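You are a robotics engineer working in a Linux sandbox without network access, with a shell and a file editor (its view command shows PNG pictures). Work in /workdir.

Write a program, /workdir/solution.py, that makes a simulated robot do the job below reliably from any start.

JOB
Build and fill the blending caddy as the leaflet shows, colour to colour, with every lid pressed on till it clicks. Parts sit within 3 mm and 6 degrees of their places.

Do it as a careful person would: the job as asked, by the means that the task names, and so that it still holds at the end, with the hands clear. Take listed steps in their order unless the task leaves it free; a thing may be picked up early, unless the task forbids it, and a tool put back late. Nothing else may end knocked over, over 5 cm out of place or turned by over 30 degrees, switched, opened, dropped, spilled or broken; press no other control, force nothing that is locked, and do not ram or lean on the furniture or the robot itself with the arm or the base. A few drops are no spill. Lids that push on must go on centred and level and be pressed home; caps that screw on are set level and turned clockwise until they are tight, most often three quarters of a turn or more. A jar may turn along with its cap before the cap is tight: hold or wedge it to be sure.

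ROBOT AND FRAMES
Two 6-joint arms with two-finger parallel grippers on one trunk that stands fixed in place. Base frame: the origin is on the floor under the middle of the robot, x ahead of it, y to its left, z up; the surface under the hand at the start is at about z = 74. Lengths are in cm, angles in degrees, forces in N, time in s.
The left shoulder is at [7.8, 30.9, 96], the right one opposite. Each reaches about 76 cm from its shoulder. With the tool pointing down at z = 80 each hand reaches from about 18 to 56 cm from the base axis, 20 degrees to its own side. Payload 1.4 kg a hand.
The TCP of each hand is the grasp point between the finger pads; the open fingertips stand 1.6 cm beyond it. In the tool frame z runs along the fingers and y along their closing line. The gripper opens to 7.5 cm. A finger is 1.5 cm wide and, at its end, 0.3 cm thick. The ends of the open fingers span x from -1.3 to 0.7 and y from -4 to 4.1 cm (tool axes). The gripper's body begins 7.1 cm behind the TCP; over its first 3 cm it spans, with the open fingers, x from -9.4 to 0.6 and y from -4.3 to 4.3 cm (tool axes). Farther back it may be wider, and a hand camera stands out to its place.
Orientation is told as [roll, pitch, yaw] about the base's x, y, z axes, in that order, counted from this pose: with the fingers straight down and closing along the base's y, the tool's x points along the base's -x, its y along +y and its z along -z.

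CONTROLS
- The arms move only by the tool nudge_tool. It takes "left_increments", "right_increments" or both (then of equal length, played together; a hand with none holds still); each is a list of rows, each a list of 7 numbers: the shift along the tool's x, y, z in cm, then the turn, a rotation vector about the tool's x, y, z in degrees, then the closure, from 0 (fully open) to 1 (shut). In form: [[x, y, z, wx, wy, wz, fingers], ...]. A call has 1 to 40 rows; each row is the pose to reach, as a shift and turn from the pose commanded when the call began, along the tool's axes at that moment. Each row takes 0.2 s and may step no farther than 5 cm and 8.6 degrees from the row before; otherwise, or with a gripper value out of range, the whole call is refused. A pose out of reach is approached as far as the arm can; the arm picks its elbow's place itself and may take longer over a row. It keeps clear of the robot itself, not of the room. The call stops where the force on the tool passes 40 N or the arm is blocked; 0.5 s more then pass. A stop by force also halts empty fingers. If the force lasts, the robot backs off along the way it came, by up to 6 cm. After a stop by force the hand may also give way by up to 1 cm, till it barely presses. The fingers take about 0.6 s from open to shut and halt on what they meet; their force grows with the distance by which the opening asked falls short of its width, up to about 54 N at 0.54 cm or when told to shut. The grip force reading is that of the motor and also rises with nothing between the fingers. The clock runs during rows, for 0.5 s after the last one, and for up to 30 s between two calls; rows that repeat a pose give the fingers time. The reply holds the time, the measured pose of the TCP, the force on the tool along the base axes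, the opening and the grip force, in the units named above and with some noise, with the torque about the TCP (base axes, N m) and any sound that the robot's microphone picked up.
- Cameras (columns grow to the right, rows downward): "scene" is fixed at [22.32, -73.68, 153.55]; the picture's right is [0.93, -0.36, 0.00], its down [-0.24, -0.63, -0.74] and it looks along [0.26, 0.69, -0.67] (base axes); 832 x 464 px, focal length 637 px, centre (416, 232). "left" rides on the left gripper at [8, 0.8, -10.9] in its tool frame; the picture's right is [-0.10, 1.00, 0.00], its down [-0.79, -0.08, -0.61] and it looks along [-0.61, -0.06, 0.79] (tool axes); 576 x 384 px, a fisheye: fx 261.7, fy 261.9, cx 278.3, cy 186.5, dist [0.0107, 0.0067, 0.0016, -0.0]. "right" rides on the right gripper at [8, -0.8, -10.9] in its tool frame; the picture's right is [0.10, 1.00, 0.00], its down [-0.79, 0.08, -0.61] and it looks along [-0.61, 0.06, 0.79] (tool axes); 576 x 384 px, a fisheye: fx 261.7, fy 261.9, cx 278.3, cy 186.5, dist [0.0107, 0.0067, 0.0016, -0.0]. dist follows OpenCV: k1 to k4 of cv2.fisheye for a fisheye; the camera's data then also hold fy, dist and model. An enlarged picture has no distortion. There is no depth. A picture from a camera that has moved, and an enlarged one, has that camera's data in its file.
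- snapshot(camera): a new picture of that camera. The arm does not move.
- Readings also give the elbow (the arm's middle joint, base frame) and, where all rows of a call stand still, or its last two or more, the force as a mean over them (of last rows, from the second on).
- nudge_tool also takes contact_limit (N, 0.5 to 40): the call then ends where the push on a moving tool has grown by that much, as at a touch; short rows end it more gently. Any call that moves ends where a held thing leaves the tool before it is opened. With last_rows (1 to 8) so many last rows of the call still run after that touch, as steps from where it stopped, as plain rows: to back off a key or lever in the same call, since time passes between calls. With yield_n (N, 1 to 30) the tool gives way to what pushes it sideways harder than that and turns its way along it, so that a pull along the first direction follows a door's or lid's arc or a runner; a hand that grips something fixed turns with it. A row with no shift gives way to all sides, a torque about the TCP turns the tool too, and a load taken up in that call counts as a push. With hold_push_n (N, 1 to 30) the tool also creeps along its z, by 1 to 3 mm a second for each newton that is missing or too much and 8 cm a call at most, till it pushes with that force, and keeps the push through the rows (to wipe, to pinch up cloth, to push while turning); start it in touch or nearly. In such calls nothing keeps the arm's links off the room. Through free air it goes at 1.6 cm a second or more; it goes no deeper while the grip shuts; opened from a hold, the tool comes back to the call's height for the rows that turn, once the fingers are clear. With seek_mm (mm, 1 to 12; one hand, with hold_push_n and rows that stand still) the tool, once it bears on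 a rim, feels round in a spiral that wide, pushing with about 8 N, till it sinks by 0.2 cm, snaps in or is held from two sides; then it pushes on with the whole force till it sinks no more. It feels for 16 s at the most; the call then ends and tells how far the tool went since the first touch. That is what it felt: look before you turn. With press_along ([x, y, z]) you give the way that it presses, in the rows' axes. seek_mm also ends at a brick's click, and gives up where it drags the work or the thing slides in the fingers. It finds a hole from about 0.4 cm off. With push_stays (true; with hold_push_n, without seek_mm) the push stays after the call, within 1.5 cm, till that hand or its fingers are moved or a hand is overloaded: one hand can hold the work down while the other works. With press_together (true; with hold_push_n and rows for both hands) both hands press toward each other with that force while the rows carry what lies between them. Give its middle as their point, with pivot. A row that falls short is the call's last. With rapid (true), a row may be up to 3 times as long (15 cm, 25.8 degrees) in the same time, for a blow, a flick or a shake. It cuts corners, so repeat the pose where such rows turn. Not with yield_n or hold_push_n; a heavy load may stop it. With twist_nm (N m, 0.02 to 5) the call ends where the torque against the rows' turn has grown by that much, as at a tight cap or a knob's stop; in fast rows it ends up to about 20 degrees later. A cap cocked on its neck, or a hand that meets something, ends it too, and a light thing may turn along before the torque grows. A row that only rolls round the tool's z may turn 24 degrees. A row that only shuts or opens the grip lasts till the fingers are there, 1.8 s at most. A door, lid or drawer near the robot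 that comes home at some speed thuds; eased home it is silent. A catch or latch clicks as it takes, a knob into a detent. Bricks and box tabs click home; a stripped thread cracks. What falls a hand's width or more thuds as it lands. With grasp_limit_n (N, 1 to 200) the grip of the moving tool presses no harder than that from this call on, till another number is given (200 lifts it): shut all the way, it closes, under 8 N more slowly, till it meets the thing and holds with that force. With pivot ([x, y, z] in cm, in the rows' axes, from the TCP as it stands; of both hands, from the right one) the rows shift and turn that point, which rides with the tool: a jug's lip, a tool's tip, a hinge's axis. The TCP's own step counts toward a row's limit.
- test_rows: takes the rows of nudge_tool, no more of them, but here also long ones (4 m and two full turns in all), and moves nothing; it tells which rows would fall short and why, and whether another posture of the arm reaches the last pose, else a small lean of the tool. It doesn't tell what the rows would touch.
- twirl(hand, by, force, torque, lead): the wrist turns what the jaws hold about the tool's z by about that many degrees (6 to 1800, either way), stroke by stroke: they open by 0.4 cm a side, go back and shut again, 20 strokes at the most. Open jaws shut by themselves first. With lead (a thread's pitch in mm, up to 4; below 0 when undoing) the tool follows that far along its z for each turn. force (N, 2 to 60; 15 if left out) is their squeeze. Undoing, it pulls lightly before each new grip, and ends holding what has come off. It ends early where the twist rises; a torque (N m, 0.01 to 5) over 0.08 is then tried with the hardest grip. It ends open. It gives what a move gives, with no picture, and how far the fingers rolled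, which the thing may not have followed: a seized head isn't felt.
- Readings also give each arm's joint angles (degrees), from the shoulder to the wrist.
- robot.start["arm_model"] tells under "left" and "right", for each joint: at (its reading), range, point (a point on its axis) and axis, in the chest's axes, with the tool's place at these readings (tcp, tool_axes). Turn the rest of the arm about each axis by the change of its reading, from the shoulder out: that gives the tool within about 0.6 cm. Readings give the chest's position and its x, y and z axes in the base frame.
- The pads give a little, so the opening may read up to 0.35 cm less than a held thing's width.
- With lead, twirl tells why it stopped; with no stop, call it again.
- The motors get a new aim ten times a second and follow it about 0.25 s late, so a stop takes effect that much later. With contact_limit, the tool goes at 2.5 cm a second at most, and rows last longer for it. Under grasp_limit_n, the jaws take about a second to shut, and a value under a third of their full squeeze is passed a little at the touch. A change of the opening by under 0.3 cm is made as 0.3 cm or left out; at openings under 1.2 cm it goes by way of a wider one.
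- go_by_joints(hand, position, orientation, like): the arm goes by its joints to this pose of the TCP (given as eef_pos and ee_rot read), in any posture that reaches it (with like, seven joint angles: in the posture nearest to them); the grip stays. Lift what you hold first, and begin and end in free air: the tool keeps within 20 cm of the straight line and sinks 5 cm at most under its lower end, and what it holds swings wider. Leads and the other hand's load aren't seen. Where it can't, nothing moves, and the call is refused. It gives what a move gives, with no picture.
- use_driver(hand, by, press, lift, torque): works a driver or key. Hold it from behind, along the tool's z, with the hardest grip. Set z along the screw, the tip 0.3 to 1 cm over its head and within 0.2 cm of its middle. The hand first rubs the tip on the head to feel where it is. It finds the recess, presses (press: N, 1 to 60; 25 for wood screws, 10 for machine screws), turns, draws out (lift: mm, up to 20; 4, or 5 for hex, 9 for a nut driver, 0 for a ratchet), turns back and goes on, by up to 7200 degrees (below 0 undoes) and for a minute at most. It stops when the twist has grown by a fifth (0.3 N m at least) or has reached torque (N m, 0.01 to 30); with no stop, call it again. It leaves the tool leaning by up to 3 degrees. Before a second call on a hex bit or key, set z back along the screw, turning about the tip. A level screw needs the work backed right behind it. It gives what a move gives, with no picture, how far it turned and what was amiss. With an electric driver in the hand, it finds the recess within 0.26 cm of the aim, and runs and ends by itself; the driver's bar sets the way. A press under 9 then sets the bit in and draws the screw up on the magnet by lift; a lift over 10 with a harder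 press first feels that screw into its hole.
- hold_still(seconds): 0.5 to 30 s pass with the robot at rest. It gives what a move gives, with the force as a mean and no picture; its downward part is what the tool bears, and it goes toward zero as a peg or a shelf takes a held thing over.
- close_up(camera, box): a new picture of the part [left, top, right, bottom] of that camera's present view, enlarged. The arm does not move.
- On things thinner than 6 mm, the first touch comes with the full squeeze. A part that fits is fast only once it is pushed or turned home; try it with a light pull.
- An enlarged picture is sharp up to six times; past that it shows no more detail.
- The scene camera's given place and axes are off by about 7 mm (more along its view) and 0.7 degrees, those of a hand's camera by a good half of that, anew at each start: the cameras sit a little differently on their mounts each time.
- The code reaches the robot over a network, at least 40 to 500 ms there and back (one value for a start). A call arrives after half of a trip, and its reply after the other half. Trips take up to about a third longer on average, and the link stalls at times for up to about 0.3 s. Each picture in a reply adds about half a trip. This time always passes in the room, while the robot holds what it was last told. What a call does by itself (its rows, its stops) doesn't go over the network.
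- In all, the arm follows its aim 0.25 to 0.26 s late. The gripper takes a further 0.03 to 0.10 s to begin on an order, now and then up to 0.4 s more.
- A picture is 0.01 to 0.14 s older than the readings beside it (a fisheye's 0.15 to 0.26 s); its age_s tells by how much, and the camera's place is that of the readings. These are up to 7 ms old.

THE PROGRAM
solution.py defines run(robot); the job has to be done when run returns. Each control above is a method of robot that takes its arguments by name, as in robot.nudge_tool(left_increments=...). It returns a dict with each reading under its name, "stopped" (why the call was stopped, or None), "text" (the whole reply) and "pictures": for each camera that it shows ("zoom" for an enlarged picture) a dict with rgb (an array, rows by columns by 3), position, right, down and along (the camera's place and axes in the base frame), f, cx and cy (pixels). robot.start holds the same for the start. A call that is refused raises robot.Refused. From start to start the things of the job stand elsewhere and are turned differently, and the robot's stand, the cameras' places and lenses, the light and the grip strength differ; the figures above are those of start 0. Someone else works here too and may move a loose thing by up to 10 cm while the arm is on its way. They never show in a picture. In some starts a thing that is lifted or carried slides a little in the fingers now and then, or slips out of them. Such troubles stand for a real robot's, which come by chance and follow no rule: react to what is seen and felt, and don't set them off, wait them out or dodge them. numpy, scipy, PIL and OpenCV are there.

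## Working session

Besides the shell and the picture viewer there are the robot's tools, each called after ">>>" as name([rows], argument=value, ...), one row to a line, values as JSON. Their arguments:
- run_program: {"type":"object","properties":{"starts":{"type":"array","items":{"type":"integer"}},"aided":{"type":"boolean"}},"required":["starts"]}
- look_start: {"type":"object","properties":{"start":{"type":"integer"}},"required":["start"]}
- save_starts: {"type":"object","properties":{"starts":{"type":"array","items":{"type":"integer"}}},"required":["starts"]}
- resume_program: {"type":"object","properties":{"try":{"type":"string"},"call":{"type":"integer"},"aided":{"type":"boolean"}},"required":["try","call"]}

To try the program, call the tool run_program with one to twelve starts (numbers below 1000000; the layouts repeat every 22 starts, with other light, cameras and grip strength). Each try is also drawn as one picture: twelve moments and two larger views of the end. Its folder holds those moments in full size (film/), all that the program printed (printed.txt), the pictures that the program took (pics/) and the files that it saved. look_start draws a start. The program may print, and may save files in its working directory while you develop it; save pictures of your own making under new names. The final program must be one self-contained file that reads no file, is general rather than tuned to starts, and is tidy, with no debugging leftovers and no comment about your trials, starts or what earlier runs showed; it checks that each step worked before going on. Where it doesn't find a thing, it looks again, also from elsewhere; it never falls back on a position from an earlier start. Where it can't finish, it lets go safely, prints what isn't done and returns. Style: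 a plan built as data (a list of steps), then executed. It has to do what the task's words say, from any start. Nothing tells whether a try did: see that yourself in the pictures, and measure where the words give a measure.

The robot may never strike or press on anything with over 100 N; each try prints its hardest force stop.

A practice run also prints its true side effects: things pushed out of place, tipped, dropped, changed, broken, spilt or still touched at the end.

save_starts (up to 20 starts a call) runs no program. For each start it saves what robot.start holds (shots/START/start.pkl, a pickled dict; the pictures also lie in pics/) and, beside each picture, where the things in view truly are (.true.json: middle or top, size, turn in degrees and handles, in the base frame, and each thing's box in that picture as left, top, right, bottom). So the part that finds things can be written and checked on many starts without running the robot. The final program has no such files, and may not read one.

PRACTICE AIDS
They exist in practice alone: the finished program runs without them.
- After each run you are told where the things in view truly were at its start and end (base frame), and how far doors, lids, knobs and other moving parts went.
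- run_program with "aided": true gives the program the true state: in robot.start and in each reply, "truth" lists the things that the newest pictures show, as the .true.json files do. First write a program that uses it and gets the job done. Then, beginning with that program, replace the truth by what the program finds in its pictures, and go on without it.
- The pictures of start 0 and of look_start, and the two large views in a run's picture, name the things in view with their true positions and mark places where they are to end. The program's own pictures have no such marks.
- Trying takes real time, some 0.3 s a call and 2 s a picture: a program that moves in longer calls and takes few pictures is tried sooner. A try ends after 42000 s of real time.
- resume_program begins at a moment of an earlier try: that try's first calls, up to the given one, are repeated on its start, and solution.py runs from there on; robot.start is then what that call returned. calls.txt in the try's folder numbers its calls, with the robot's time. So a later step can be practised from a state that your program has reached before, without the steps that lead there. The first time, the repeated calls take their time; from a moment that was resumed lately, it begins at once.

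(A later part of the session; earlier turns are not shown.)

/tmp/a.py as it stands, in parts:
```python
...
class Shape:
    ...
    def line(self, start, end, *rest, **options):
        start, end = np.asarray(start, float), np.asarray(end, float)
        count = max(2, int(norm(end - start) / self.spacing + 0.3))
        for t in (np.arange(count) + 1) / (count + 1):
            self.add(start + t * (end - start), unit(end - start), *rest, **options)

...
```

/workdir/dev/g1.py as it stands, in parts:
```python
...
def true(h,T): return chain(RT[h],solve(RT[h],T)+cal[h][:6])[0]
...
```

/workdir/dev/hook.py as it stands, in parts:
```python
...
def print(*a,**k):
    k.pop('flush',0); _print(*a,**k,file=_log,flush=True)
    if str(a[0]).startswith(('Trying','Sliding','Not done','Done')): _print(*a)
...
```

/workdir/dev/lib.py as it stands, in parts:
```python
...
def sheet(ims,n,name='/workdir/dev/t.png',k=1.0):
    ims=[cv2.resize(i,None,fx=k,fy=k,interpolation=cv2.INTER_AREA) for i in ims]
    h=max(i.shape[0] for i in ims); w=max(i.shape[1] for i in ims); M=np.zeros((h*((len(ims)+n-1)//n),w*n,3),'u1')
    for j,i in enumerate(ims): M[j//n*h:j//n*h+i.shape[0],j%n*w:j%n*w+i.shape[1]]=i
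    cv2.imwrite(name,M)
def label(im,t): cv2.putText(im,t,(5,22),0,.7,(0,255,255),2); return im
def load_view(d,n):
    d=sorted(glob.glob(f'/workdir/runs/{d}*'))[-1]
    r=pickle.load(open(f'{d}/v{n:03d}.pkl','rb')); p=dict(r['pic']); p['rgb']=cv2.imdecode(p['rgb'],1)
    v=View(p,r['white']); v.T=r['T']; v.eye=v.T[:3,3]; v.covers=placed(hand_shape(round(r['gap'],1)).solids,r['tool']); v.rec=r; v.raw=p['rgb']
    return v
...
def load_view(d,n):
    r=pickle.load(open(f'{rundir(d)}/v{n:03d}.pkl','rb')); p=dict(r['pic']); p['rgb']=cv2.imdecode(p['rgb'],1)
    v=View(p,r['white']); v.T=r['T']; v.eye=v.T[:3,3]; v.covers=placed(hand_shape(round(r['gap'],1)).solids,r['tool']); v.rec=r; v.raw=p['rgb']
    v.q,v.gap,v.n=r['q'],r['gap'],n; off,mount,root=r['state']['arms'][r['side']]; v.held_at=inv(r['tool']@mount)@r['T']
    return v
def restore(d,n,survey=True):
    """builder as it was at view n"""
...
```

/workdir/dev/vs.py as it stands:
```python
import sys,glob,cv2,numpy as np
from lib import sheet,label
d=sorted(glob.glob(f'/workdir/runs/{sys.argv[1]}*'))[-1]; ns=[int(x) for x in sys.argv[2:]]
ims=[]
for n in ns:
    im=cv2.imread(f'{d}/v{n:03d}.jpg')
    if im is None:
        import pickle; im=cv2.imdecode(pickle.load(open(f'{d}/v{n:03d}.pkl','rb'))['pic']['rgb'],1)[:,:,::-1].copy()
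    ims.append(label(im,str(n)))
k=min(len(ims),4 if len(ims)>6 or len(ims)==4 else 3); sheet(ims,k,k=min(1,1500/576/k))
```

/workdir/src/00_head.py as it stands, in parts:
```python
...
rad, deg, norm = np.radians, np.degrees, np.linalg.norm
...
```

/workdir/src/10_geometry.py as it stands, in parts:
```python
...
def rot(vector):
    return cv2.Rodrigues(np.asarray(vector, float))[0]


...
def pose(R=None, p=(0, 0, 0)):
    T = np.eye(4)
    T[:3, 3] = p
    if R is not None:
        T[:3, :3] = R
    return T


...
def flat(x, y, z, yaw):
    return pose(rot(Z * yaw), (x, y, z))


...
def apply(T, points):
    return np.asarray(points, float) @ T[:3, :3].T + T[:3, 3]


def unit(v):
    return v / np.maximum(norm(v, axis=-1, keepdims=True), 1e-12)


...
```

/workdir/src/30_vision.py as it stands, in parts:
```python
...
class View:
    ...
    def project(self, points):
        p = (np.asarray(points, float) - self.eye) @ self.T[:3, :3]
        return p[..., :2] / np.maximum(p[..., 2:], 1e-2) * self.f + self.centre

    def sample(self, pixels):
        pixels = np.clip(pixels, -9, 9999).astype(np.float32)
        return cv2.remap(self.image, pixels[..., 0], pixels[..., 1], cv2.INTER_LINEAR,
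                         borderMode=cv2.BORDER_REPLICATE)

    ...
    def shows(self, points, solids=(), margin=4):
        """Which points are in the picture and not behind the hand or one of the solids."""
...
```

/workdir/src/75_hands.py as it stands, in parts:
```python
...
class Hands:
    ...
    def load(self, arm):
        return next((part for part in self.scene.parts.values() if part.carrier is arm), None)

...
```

View /workdir/dev/t.png

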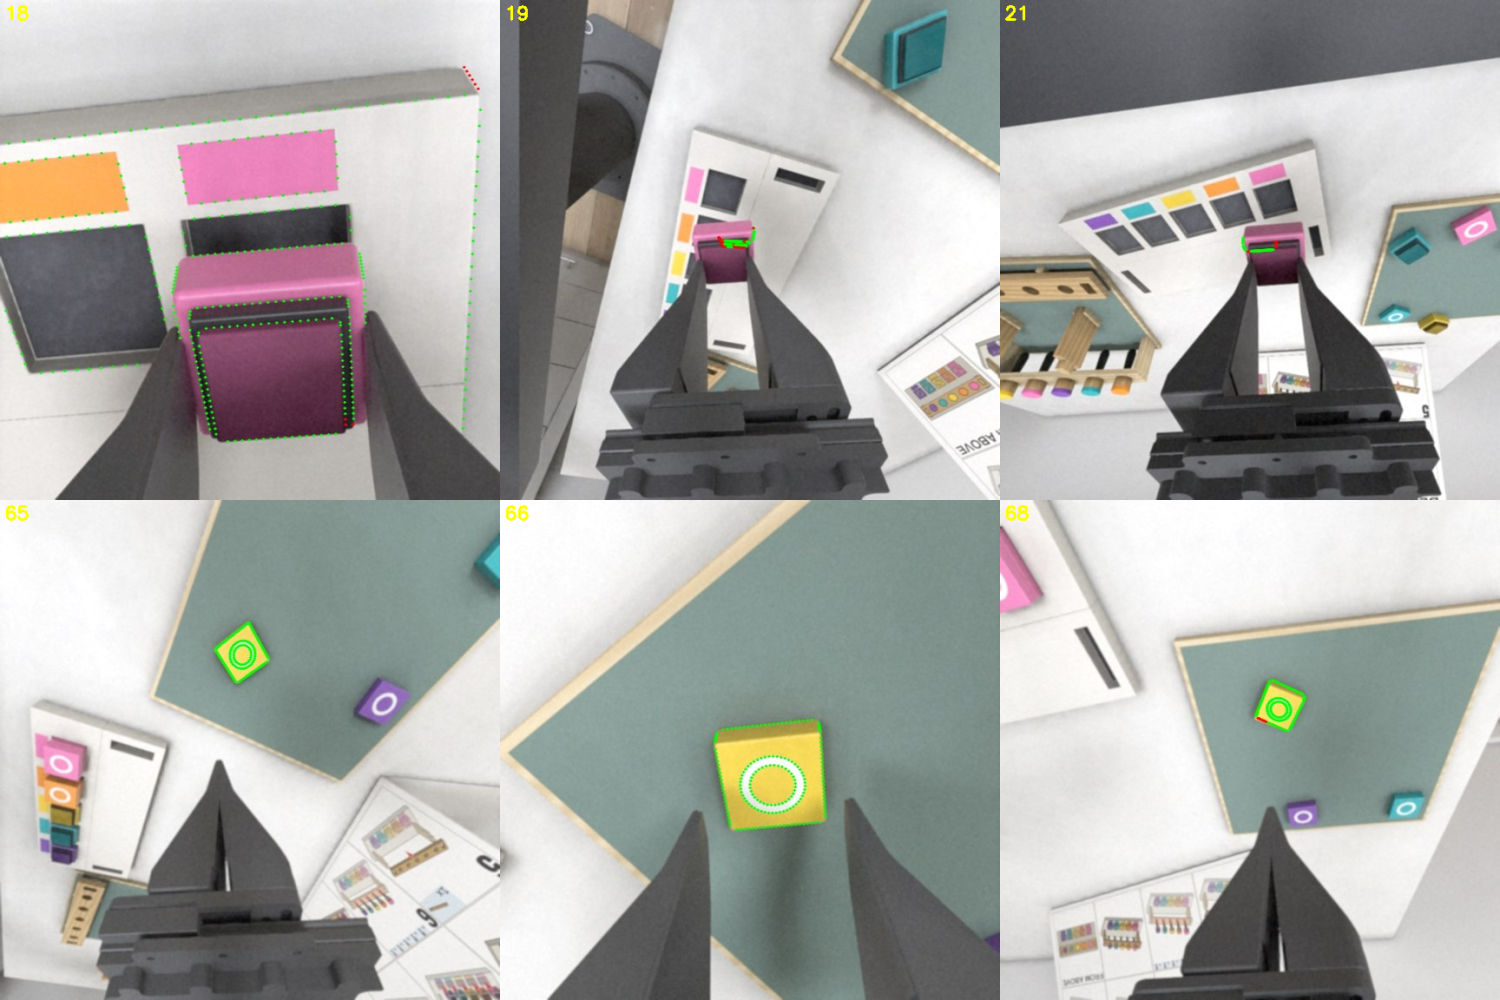

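```bash
cd /workdir; echo == 3; awk '/^pick pink cube/{exit} 1' runs/021_start3/log.txt | cut -c1-150; echo == 12;  awk '/^pick first upright/{f=1} /^pick pink blender/{exit} f' runs/021_start12/log.txt | grep -v "^    v.* caddy 0.[7-9]" | cut -c1-130
```

```text
== 3
drag  t=38 real=130 cpu=24
    v13 caddy 0.16/73 [0.0 0.0 0.0|0.0 0.0 0.0]
Sliding the base: the base is not where it was.
   !play a pose is out of reach
drag  t=79 real=169 cpu=27
    v15 caddy 0.46/197 [0.0 0.0 0.0|0.0 0.0 0.0]
Sliding the base: the base is not where it was.
drag  t=110 real=195 cpu=30
    v17 caddy 0.97/434 [-12.9 5.2 -12.4|0.6 4.7 0.1]
   !play stopped in row 5 (left hand): the force on the tool changed by as much as was asked; the commanded pose now lies on the row's line, as far al
Sliding the base: stopped in row 5 (left hand): the force on the tool changed by as much as was asked; the commanded pose now lies on the row's line, 
   !play stopped in row 21 (left hand): the arm was blocked; the commanded pose is now the measured one
Trying to draw the base within reach: stopped in row 21 (left hand): the arm was blocked; the commanded pose is now the measured one.
drag  t=144 real=225 cpu=34
    v19 caddy 0.92/380 [0.0 0.9 -0.3|1.3 0.1 0.1]
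    v20 caddy 0.91/375 [3.7 -1.7 1.9|1.2 -0.1 1.8]
== 12
pick first upright t=1001 real=1256 cpu=65
   grip right pitch 6 width 0.98 open 2.4 cost 0.5 at [ 44.1  -28.24  74.87] tilt 2
    v92 loose 0.93/145 [2.2 0.9 -0.7|1.0 -0.7 -1.9]
    v93 held 0.94/108 [3.0 0.6 -0.2|0.4 1.2 0.6]
insert first upright t=1029 real=1286 cpu=67
    v95 held 0.73/76 [26.6 -2.2 0.9|0.7 32.8 0.1]
   line [0.9 36.8 30.1|35.1 1.1 -0.8]  TRUE [ 0.57 29.53 12.  ] yaw 0 tilt 34
    v96 held 0.57/62 [0.0 0.0 0.0|0.0 0.0 0.0]
Trying to stand the first upright in its slot: the first upright is not seen in the hand.
insert first upright t=1052 real=1325 cpu=67
    v97 caddy 0.62/206 [1.5 -1.3 -2.4|-0.1 -0.3 -0.5]
    v98 held 0.59/62 [0.0 0.0 0.0|0.0 0.0 0.0]
Trying to stand the first upright in its slot: the first upright is not seen in the hand.
lay_down first upright t=1062 real=1340 cpu=67
    v99 held 0.91/97 [49.8 -2.9 -46.4|1.7 44.0 -0.9]
   !play a move was refused: row 1 steps farther than a row can; nothing moved
Trying to stand the first upright in its slot: a move was refused: row 1 steps farther than a row can; nothing moved.
lay_down first upright t=1073 real=1358 cpu=68
    v100 held 0.89/137 [0.3 -0.5 -1.3|-0.3 0.5 0.1]
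   lower 0.19 of 0.00 [0.6 -0.5 1.9|-0.1 -0.5 0.2] F [2.9 2.7 4.9]
pick first upright t=1099 real=1386 cpu=69
   grip right pitch 60 width 0.98 open 1.9 cost 3.5 at [ 55.9  -17.29  76.19] tilt 90
    v101 loose 0.98/167 [1.4 -2.1 1.7|0.1 0.1 0.0]
    v102 held 0.99/112 [1.9 -0.8 1.1|0.2 0.1 0.1]
insert first upright t=1120 real=1407 cpu=70
    v103 caddy 0.53/174 [0.0 0.0 0.0|0.0 0.0 0.0]
Trying to stand the first upright in its slot: the base is not where it was.
lay_down first upright t=1146 real=1447 cpu=72
    v105 held 0.98/108 [-1.4 0.8 3.0|0.1 -1.8 0.2]
   lower -0.21 of 0.00 [1.3 0.9 -2.1|0.3 -0.6 0.2] F [-0.6 -0.8  6.1]
pick first upright t=1188 real=1501 cpu=73
   grip right pitch 20 width 4.39 open 5.8 cost 1.6 at [ 50. -14.  74.] tilt 0
    v106 loose 0.99/165 [1.2 5.1 -0.1|-0.2 0.1 0.1]
    v107 held 0.98/160 [1.4 0.4 -1.1|0.8 0.3 1.0]
insert first upright t=1211 real=1522 cpu=74
    v109 held 0.96/145 [-0.5 -0.7 0.3|0.1 -0.0 0.1]
   line [3.7 7.3 26.5|0.3 -0.3 -0.5]  TRUE [ 2.84  6.56 27.  ] yaw -1 tilt 1
    v110 held 0.98/149 [0.2 -0.1 -0.1|0.0 0.1 0.0]
   line [-1.1 -1.1 18.6|-0.2 0.2 0.3]  TRUE [-0.78 -0.85 20.  ] yaw 0 tilt 0
   lower 1.15 of 1.30 [-1.1 0.0 11.5|-0.0 0.2 0.0] F [-3.2 -2.   4.5]
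    v111 held 0.97/147 [0.2 0.3 -0.1|-0.1 0.0 -0.0]
   line [-1.2 -1.6 16.1|-0.2 0.0 0.1]  TRUE [-0.78 -0.85 17.  ] yaw 0 tilt 1
   lower -0.18 of 1.30 [0.3 0.5 -1.8|-0.1 0.0 -0.0] F [1.1 0.4 7.5]
   v112 seated 0.96/130 [0.4 0.2 -0.6|0.2 -0.2 -0.0]  TRUE [-0.57  0.13 -0.  ] yaw 0 tilt 0
pick second upright t=1272 real=1609 cpu=75
   grip right pitch 1 width 0.98 open 2.4 cost 0.5 at [ 41.41 -39.7   75.  ] tilt 1
    v113 loose 0.87/147 [-0.4 0.2 -0.1|-0.4 -0.8 0.4]
    v114 held 0.98/95 [-0.7 -0.3 -0.6|0.7 -0.0 0.4]
insert second upright t=1297 real=1637 cpu=77
    v116 held 0.90/88 [0.7 -1.1 1.0|-0.1 0.5 0.1]
   line [1.2 0.4 34.3|1.7 -0.5 -0.9]  TRUE [ 1.16 -0.82 34.  ] yaw -1 tilt 1
    v117 held 0.95/92 [-0.1 -0.1 0.3|-0.0 0.2 -0.1]
   line [-0.3 -0.7 17.3|0.2 0.2 0.1]  TRUE [ 0.18 -0.62 18.  ] yaw 0 tilt 0
   lower -0.07 of 1.30 [0.7 -0.3 -0.7|-0.2 0.2 -0.1] F [-1.8 -0.4  6.1]
   v118 seated 0.96/111 [-0.1 -0.4 -1.0|0.4 1.0 1.0]  TRUE [-0.59  0.57 -0.  ] yaw 0 tilt 0
pick rail t=1337 real=1707 cpu=78
   grip right pitch 0 width 4.19 open 5.6 cost 0.7 at [ 34.82 -32.05  75.78] tilt 0
    v119 loose 0.99/339 [0.9 -0.6 -0.4|0.1 -0.3 -0.0]
    v120 held 0.98/262 [0.2 -0.5 -0.7|0.3 -0.3 0.2]
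insert rail t=1356 real=1729 cpu=79
    v122 held 0.91/238 [-0.7 0.7 0.3|-0.0 -0.3 0.1]
   line [-3.2 -1.8 26.8|-1.0 0.8 0.0]  TRUE [-1.8  -2.97 30.  ] yaw 0 tilt 1
    v123 held 0.95/257 [-0.1 0.4 0.4|-0.2 -0.1 -0.0]
   line [0.7 0.2 16.4|-0.1 -0.1 -0.0]  TRUE [ 2.74 -0.87 20.  ] yaw 0 tilt 0
   lower 0.79 of 1.20 [-0.2 0.1 7.9|-0.2 0.1 -0.0] F [-0.2 -0.4  6.7]
    v124 held 0.94/247 [-0.0 0.1 -0.3|-0.1 0.0 -0.0]
   line [-0.9 -0.7 11.8|-0.1 -0.1 0.0]  TRUE [ 0.58 -1.43 15.  ] yaw 0 tilt 1
   lower 0.73 of 1.20 [-1.6 -1.0 7.3|0.1 0.2 -0.2] F [-1.2 -1.   7.9]
    v125 held 0.93/252 [0.1 -0.1 0.2|-0.0 0.0 -0.0]
   line [-0.4 -1.9 14.3|-0.3 0.2 0.1]  TRUE [ 1.35 -2.62 17.  ] yaw 0 tilt 0
   lower 0.67 of 1.20 [-1.0 -0.4 6.7|-0.0 0.2 0.0] F [ 0.4 -0.  10.5]
    v126 held 0.93/243 [-0.1 -0.2 -0.0|-0.0 -0.0 0.0]
   line [-0.7 -0.8 13.5|-0.1 0.1 0.0]  TRUE [ 0.58 -1.43 17.  ] yaw 0 tilt 1
   lower 0.70 of 1.20 [-1.0 -0.4 7.0|0.2 0.2 0.0] F [ 2.5  1.2 13.3]
    v127 held 0.93/244 [0.2 0.1 -0.1|-0.1 0.0 0.0]
   line [0.3 -0.8 13.0|-0.3 -0.0 0.1]  TRUE [ 1.55 -1.64 16.  ] yaw 0 tilt 0
   lower 0.22 of 1.20 [0.0 0.2 2.2|0.1 -0.1 0.1] F [1.6 0.5 6.8]
   v128 seated 0.95/334 [0.5 -0.3 3.3|1.1 -2.2 0.2]  TRUE [ 0.78 -0.45  6.  ] yaw 0 tilt 3
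Trying to lay the rail on the uprights: the rail sits awry.
pick rail t=1474 real=1895 cpu=82
   grip right pitch 3 width 4.19 open 5.6 cost 0.7 at [36.81 -7.76 83.17] tilt 2
    v129 loose 0.94/333 [0.9 -0.1 -0.7|0.3 -0.1 0.0]
    v130 held 0.93/288 [1.7 0.8 1.3|0.0 0.1 -0.1]
insert rail t=1494 real=1915 cpu=83
    v132 held 0.94/279 [-0.3 -0.3 -0.2|-0.1 0.0 -0.0]
   line [-1.5 -0.4 31.8|0.0 0.7 0.3]  TRUE [ 0.58 -1.43 35.  ] yaw 0 tilt 1
    v133 held 0.92/273 [0.3 -0.2 0.2|-0.0 -0.0 0.0]
   line [0.2 -0.8 14.4|-0.0 0.1 -0.1]  TRUE [ 1.55 -1.64 18.  ] yaw 0 tilt 1
   lower -0.43 of 1.20 [-0.3 0.0 -4.3|0.2 0.1 -0.1] F [1.8 0.5 7.6]
   v134 seated 0.96/308 [0.3 -0.4 -2.1|0.2 0.6 0.0]  TRUE [ 0.78 -0.45 -0.  ] yaw 0 tilt 0
```

View /workdir/runs/021_start3/film.png

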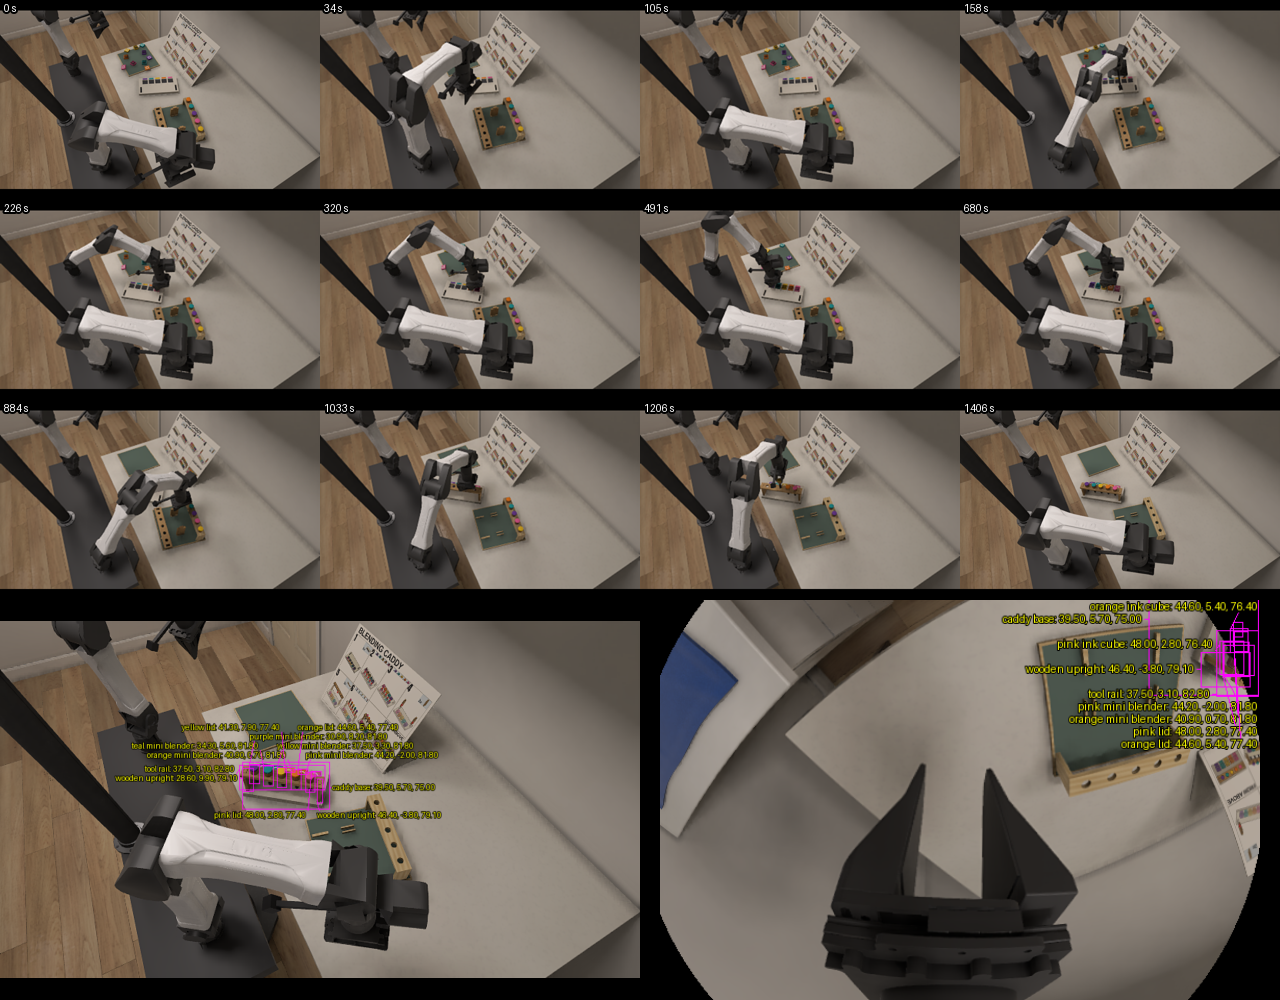

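```bash
cd /workdir/dev; python vs.py 021_start3 13 14 15 16 17 18 19 20; cp t.png t2.png; python vs.py 021_start12 93 95 96 103; python -c "
import cv2
cv2.imwrite('t.png',cv2.vconcat([cv2.imread('t2.png'),cv2.imread('t.png')]))"
python - <<'E'
from lib import *
for n in (13,14,15,16,17,18,19):
    v=load_view('021_start3',n); r=v.rec; print(n,r['side'],'tcp',r['tool'][:3,3].round(1),'z',r['tool'][:3,2].round(2),'eye',v.eye.round(1),deg(r['q']).round(0),[ (t['name'],t['centre'],t['yaw'],t['tilt'],t['size']) for t in r['truth'] if 'base' in t['name'] or 'leaf' in t['name']], r['state']['base'][:3,3].round(1))
print([t['name'] for t in load_view('021_start3',3).rec['truth']])
E
```

```text
13 left tcp [52.4  6.1 80. ] z [-0.01 -0.   -1.  ] eye [48.6 -0.9 91.3] [-19.  74.  29.  84.  -1. -85.] [('caddy base', [50.3, 6.2, 75.0], 158.0, 0, [25.2, 13.0, 2.0])] [51.2  3.5 76. ]
14 left tcp [47.5  5.5 88.9] z [ 0.2  -0.12 -0.97] eye [38.5 11.  97.9] [-28.  47.  58.  67.  -1.  -1.] [('caddy base', [50.3, 6.2, 75.0], 158.0, 0, [25.2, 13.0, 2.0])] [51.2  3.5 76. ]
15 right tcp [54.4  3.7 80.3] z [ 0.22  0.44 -0.87] eye [49.9 -8.1 85.7] [ 37.  69.  37.  44. -13. -30.] [('caddy base', [50.3, 6.2, 75.0], 158.0, 0, [25.2, 13.0, 2.0])] [53.5  1.9 76. ]
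16 left tcp [46.9  5.5 88. ] z [ 0.43 -0.25 -0.87] eye [36.2 12.2 93.8] [-28.  31.  91.  35.  -1.   0.] [('caddy base', [50.3, 6.2, 75.0], 158.0, 0, [25.2, 13.0, 2.0])] [53.5  1.9 76. ]
17 left tcp [52.4  6.2 80.1] z [-0.    0.01 -1.  ] eye [48.5 -1.  91.1] [-20.  72.  32.  83.  -2. -86.] [('caddy base', [50.3, 6.2, 75.0], 158.0, 0, [25.2, 13.0, 2.0])] [51.3  3.4 76. ]
18 left tcp [46.9  5.7 89.7] z [ 0.23 -0.13 -0.96] eye [37.6 11.3 98.4] [-28.  43.  63.  64.  -1.  -1.] [('caddy base', [50.3, 6.2, 75.0], 158.0, 0, [25.2, 13.0, 2.0])] [50.1  3.9 74.8]
19 right tcp [51.9  5.7 80.6] z [ 0.22  0.45 -0.87] eye [47.6 -6.2 85.9] [ 40.  64.  47.  38. -12. -27.] [('caddy base', [50.3, 6.2, 75.0], 158.0, 0, [25.2, 13.0, 2.0])] [51.3  3.3 76. ]
['caddy base', 'pink ink cube', 'pink mini blender', 'orange ink cube', 'orange mini blender', 'yellow ink cube', 'yellow mini blender', 'teal ink cube', 'teal mini blender', 'purple ink cube', 'purple mini blender', 'wooden upright', 'wooden upright', 'tool rail', 'pink lid', 'orange lid'][ WARN:0@0.231] global loadsave.cpp:275 findDecoder imread_('/workdir/runs/021_start3/v014.jpg'): can't open/read file: check file path/integrity
[ WARN:0@0.235] global loadsave.cpp:275 findDecoder imread_('/workdir/runs/021_start3/v016.jpg'): can't open/read file: check file path/integrity
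[ WARN:0@0.238] global loadsave.cpp:275 findDecoder imread_('/workdir/runs/021_start3/v018.jpg'): can't open/read file: check file path/integrity
```

View /workdir/dev/t.png

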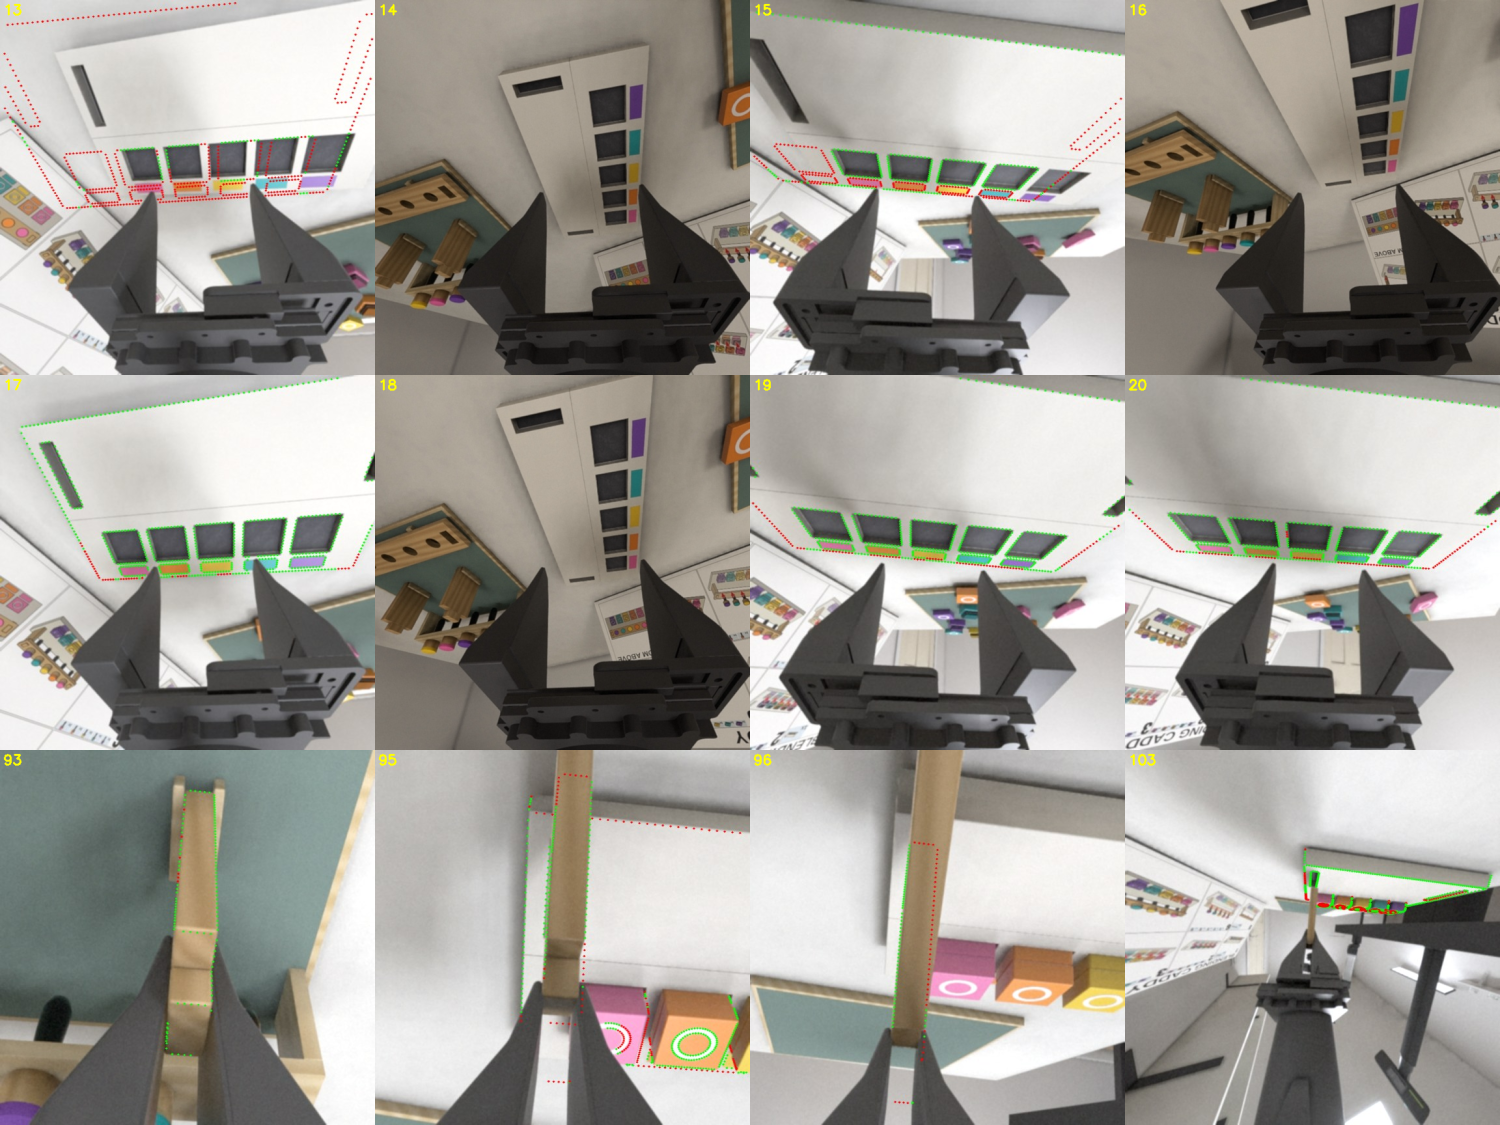

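```bash
cd /workdir/dev; cat > st.py <<'E'
import sys,glob,re,collections,numpy as np
np.set_printoptions(precision=1,suppress=True,linewidth=200)
S=collections.defaultdict(list)
for d in sorted(glob.glob(f'/workdir/runs/{sys.argv[1]}_*')):
    name=None;k=0
    for l in open(d+'/log.txt'):
        m=re.match(r'insert (.*) t=',l)
        if m: name=m[1].split()[-1]; k=0
        m=re.match(r' +line \[(\S+) (\S+) (\S+)\|.*TRUE \[ *(\S+) +(\S+) +(\S+?) *\]',l)
        if m:
            k+=1
            if k==2: v=np.array([float(x) for x in m.groups()]); S[name].append(v[:3]-v[3:]); 
            if k==2 and name in('rail','upright'): print(d[-8:],name,v[:3]-v[3:],end=' | ')
print()
for k,v in S.items(): v=np.array(v); print(k,len(v),'med',np.median(v,0),'rms',np.sqrt(np.median(v**2,0))*1.48,'p90',np.percentile(abs(v),90,axis=0))
E
python st.py 021
python - <<'E'
from lib import *
import os
ims=[]
for s in (0,3,5,8,12,13,14,7):
    ims.append(label(cv2.imread(sorted(glob.glob(f'/workdir/runs/021_start{s}/pics/*scene.png')+glob.glob(f'/workdir/shots/{s}/pics/*scene.png'))[0]),str(s)))
sheet(ims,3,k=0.6)
E
ls ../shots ../shots/0 ../shots/0/pics; python -c "
import json;print([ (t['name']) for t in json.load(open(__import__('glob').glob('/workdir/shots/0/pics/*scene.true.json')[0]))])"
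```

```text
1_start0 upright [-0.1  1.4  0.1] | 1_start0 upright [-0.2  0.3 -1.3] | 1_start0 rail [-1.   1.3 -0.5] | _start12 upright [-0.3 -0.3 -1.4] | _start12 upright [-0.5 -0.1 -0.7] | _start12 rail [-2.   1.1 -3.6] | _start12 rail [-1.4  0.8 -3.6] | _start13 upright [-0.5  1.7 -2.2] | _start13 upright [0.8 0.5 0.2] | _start13 rail [ 0.4  0.5 -1.2] | _start14 upright [-1.9 -0.9 -0.3] | _start14 upright [-0.8  0.9 -1.7] | _start14 rail [-0.3 -0.3 -0.8] | 1_start2 upright [ 0.2  1.5 -0.9] | 1_start2 upright [ 1.  -0.6 -1.3] | 1_start2 rail [-1.   1.1 -0.3] | 1_start3 upright [-0.7 -1.8 -1.3] | 1_start3 upright [ 0.8 -1.6 -1.7] | 1_start3 rail [-0.5 -0.4  0.2] | 1_start4 upright [ 0.1  0.5 -1.7] | 1_start4 upright [-0.1  0.2 -0.1] | 1_start4 rail [-0.8 -0.  -1.2] | 1_start5 upright [-0.7 -0.2 -0.9] | 1_start5 upright [ 0.4  0.2 -0.3] | 1_start5 rail [ 1.1 -0.4  0.6] | 1_start7 upright [ 1.5 -0.2 -0.6] | 1_start7 upright [ 0.4  1.4 -3.1] | 1_start7 rail [ 0.7 -1.   0.9] | 1_start8 upright [-1.4 -0.3 -0.1] | 1_start8 upright [-1.3  0.3 -1. ] | 1_start8 rail [0.3 0.1 0.4] | 
cube 55 med [ 0.1 -0.1 -0.1] rms [0.6 0.5 0.3] p90 [0.7 0.7 0.7]
lid 22 med [ 0.2  0.1 -0.2] rms [1.1 0.9 0.6] p90 [1.4 0.9 1.2]
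upright 20 med [-0.2  0.2 -1. ] rms [0.9 0.8 1.4] p90 [1.4 1.7 1.8]
rail 11 med [-0.5  0.1 -0.5] rms [1.2 0.7 1.2] p90 [1.4 1.1 3.6]
blender 50 med [ 0.1 -0.4 -0.6] rms [0.7 1.1 0.9] p90 [1.5 1.5 1.8]
../shots:
0
1
10
11
12
13
14
15
16
17
18
19
2
3
4
5
6
7
8
9

../shots/0:
pics
start.pkl

../shots/0/pics:
000_left.json
000_left.png
000_left.true.json
000_right.json
000_right.png
000_right.true.json
000_scene.json
000_scene.png
000_scene.true.jsonTraceback (most recent call last):
  File "<string>", line 2, in <module>
    import json;print([ (t['name']) for t in json.load(open(__import__('glob').glob('/workdir/shots/0/pics/*scene.true.json')[0]))])
                         ~^^^^^^^^
TypeError: string indices must be integers, not 'str'
```

View /workdir/dev/t.png

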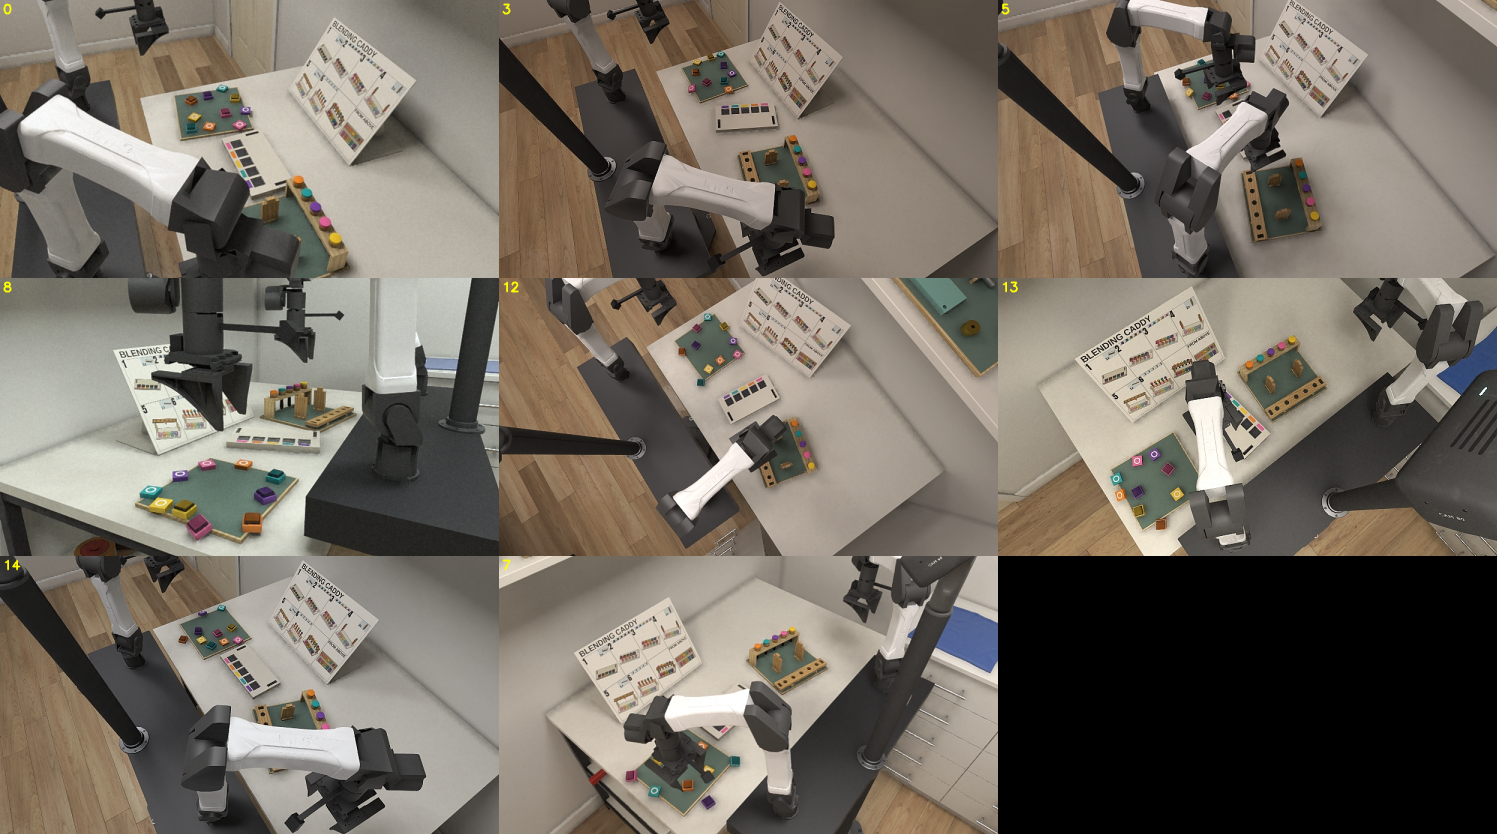

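```bash
cd /workdir/dev; cat leaf.py | head -30; python - <<'E'
from lib import *
ims=[]
for s,ns in ((3,(1,2,3,9)),(13,(2,3,9,10))):
    for n in ns:
        v=load_view(f'021_start{s}',n); ims.append(label(v.raw[:,:,::-1].copy(),f'{s}:{n}'))
print(ims[0].shape)
sheet(ims,4,k=0.62)
a=cv2.imread('t.png'); b=cv2.imread('leaflet.png'); b=cv2.resize(b,None,fx=400/b.shape[0],fy=400/b.shape[0],interpolation=cv2.INTER_AREA)
c=np.zeros((400,a.shape[1],3),'u1'); c[:,:b.shape[1]]=b[:,:a.shape[1]]; cv2.imwrite('t.png',cv2.vconcat([a,c]))
E
```

```text
import json, numpy as np, cv2
d='runs/003_start15/pics/'
sc=json.load(open(d+'000_scene.json'))
def ray(c,u,v): return np.array(c['along'])+np.array(c['right'])*(u-c['cx'])/c['f']+np.array(c['down'])*(v-c['cy'])/c['f']
# leaflet corners in the scene picture (TL,TR,BR,BL)
src=np.float32([[503,-24],[689,112],[590,220],[437,105]])
W,H=2000,1400
dst=np.float32([[0,0],[W,0],[W,H],[0,H]])
Hm=cv2.getPerspectiveTransform(dst,src)
uu,vv=np.meshgrid(np.arange(W),np.arange(H))
p=np.stack([uu,vv,np.ones_like(uu)],-1)@Hm.T; p=p[...,:2]/p[...,2:]
R=np.array(sc['along'])+np.array(sc['right'])*((p[...,0:1]-sc['cx'])/sc['f'])+np.array(sc['down'])*((p[...,1:2]-sc['cy'])/sc['f'])
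out=np.zeros((H,W,3),np.uint8)
for i in range(1,10):
    c=json.load(open(d+f'{i:03d}_zoom.json')); im=cv2.imread(d+f'{i:03d}_zoom.png')
    if i==1: print(c,im.shape)
    z=R@np.array(c['along']); u=(R@np.array(c['right']))/z*c['f']+c['cx']; v=(R@np.array(c['down']))/z*c['f']+c['cy']
    ok=(u>1)&(v>1)&(u<im.shape[1]-2)&(v<im.shape[0]-2)
    w=cv2.remap(im,u.astype('f4'),v.astype('f4'),cv2.INTER_CUBIC)
    out[ok]=w[ok]
cv2.imwrite('dev/leaflet.png',out)
(576, 576, 3)
```

View /workdir/dev/t.png

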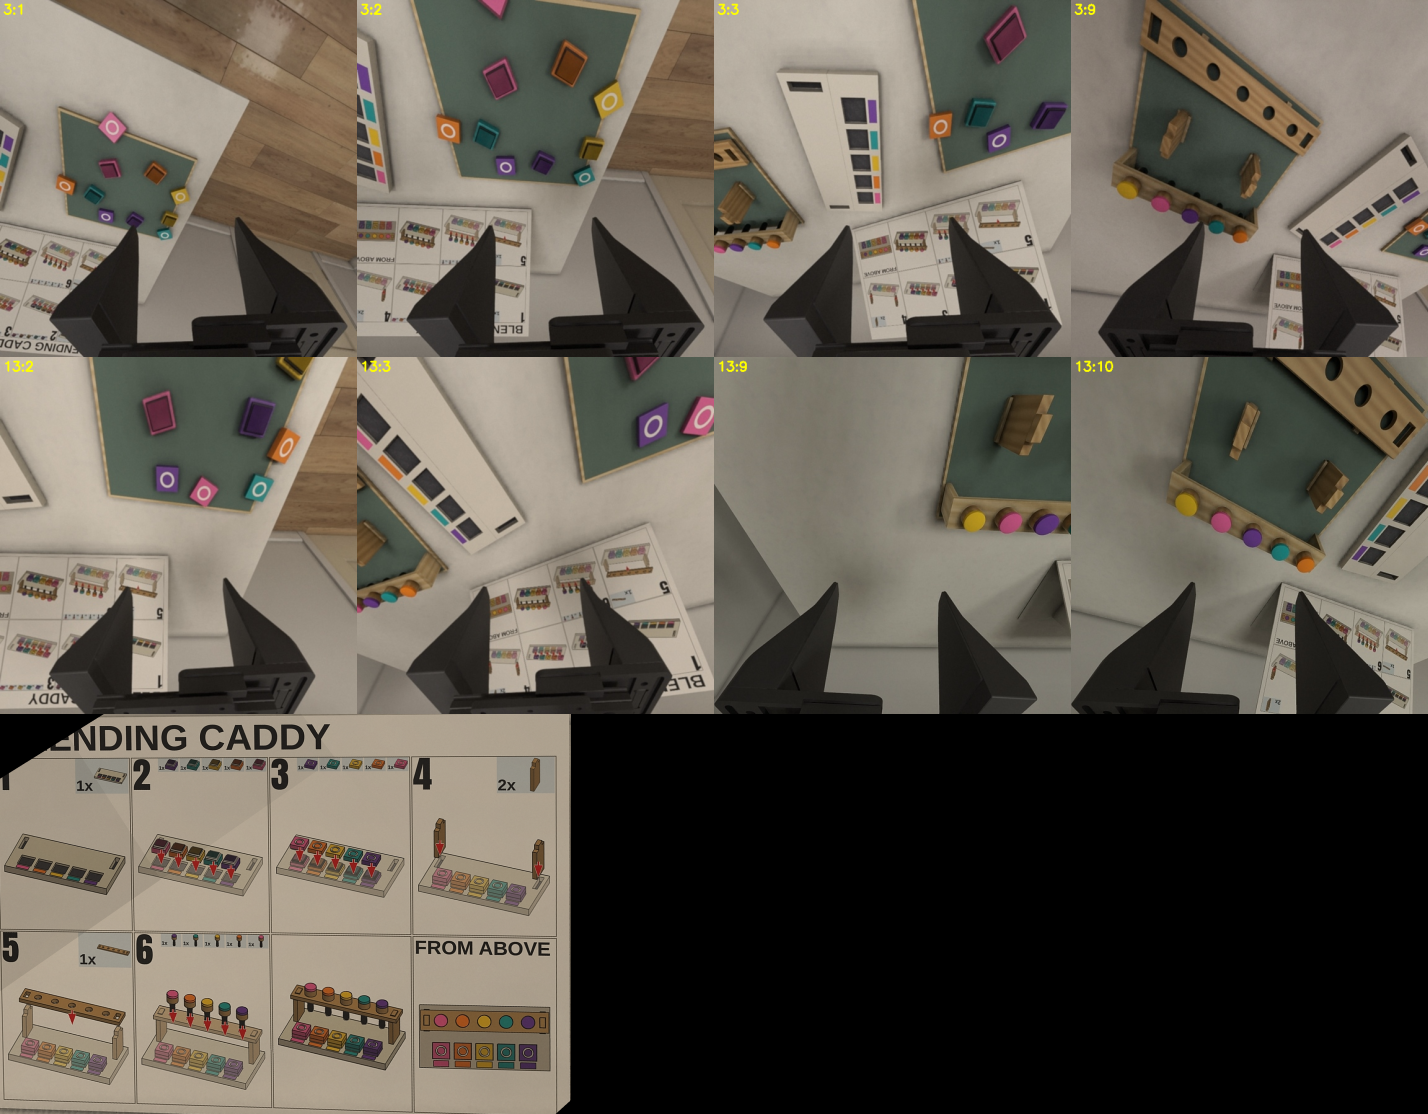

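```bash
cd /workdir/dev; cat > l1.py <<'E'
from lib import *
B,_=restore('021_start3',14); V=B.views
def ray(v,p): return v.T[:3,:3]@np.r_[(np.array(p)-v.centre)/v.f,1]
def onz(v,p,z): r=ray(v,p); return v.eye+r*(z-v.eye[2])/r[2]
v=V[2]; a=onz(v,(222,368),74.2); b=onz(v,(498,295),74.2); print(a,b,norm(a-b))
u=unit(b-a); r=ray(v,(245,550)); t=v.eye+r*((a-v.eye)@u)/(r@u); print(t,norm(t-a),deg(math.acos((t-a)[2]/norm(t-a))))
def rect(v,x,k=14,W=44,H=32):
    T=flat(x[0],x[1],74,x[2])@pose(rot(Y*x[3]))
    g=np.stack(np.meshgrid(0.,np.arange(W/2,-W/2,-1/k),np.arange(H-3,-3,-1/k),indexing='ij'),-1)[0].transpose(1,0,2)
    P=apply(T,g); return v.sample(v.project(P)),v.shows(P.reshape(-1,3)).reshape(P.shape[:2])
m=(a+b)/2; x=np.r_[m[:2],math.atan2(-u[0],u[1]),math.acos((t-a)[2]/norm(t-a))]
from scipy.optimize import minimize
def cost(y):
    R=[rect(V[k],np.r_[y[0],x[1],y[1]/20,y[2]/20],3,34,26) for k in (0,1,2,3,4,7,8,9)]
    I=np.array([cv2.GaussianBlur(i.mean(2),(0,0),1)-cv2.GaussianBlur(i.mean(2),(0,0),5) for i,s in R]); S=np.array([cv2.erode(s.astype('u1'),np.ones((13,13))) for i,s in R])
    M=(I*S).sum(0)/np.maximum(S.sum(0),1); w=S*(S.sum(0)>1); return ((I-M)**2*w).sum()/(I**2*w).sum()
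o=minimize(cost,[x[0],x[2]*20,x[3]*20],method='Nelder-Mead',options=dict(maxfev=120,initial_simplex=np.array([x[0],x[2]*20,x[3]*20])+np.vstack([np.zeros(3),np.eye(3)*.7]))); x=np.r_[o.x[0],x[1],o.x[1:]/20]; print(x[:2],deg(x[2:]),o.fun)
R=[rect(w,x,25) for w in V]; I=sum(i*s[...,None] for i,s in R)/np.maximum(sum(s for i,s in R),1)[...,None]
im=np.clip(I*300,0,255).astype('u1')[:,:,::-1].copy()
for y in range(-20,21,5): cv2.putText(im,str(y),(int((22-y)*25)-5,790),0,.5,(0,0,255)); cv2.line(im,(int((22-y)*25),760),(int((22-y)*25),775),(0,0,255))
for z in range(0,29,5): cv2.putText(im,str(z),(15,int((29-z)*25)),0,.5,(0,0,255)); cv2.line(im,(0,int((29-z)*25)),(14,int((29-z)*25)),(0,0,255))
cv2.imwrite('t.png',im)
E
python l1.py
```

```text
[69.469 -7.713 74.2  ] [71.964 34.478 74.2  ] 42.264323092144934
[ 82.071  -8.458 101.179] 29.786279621377687 25.07613455950347
[70.007 13.382] [-1.167 28.845] 0.05693890867822752
```

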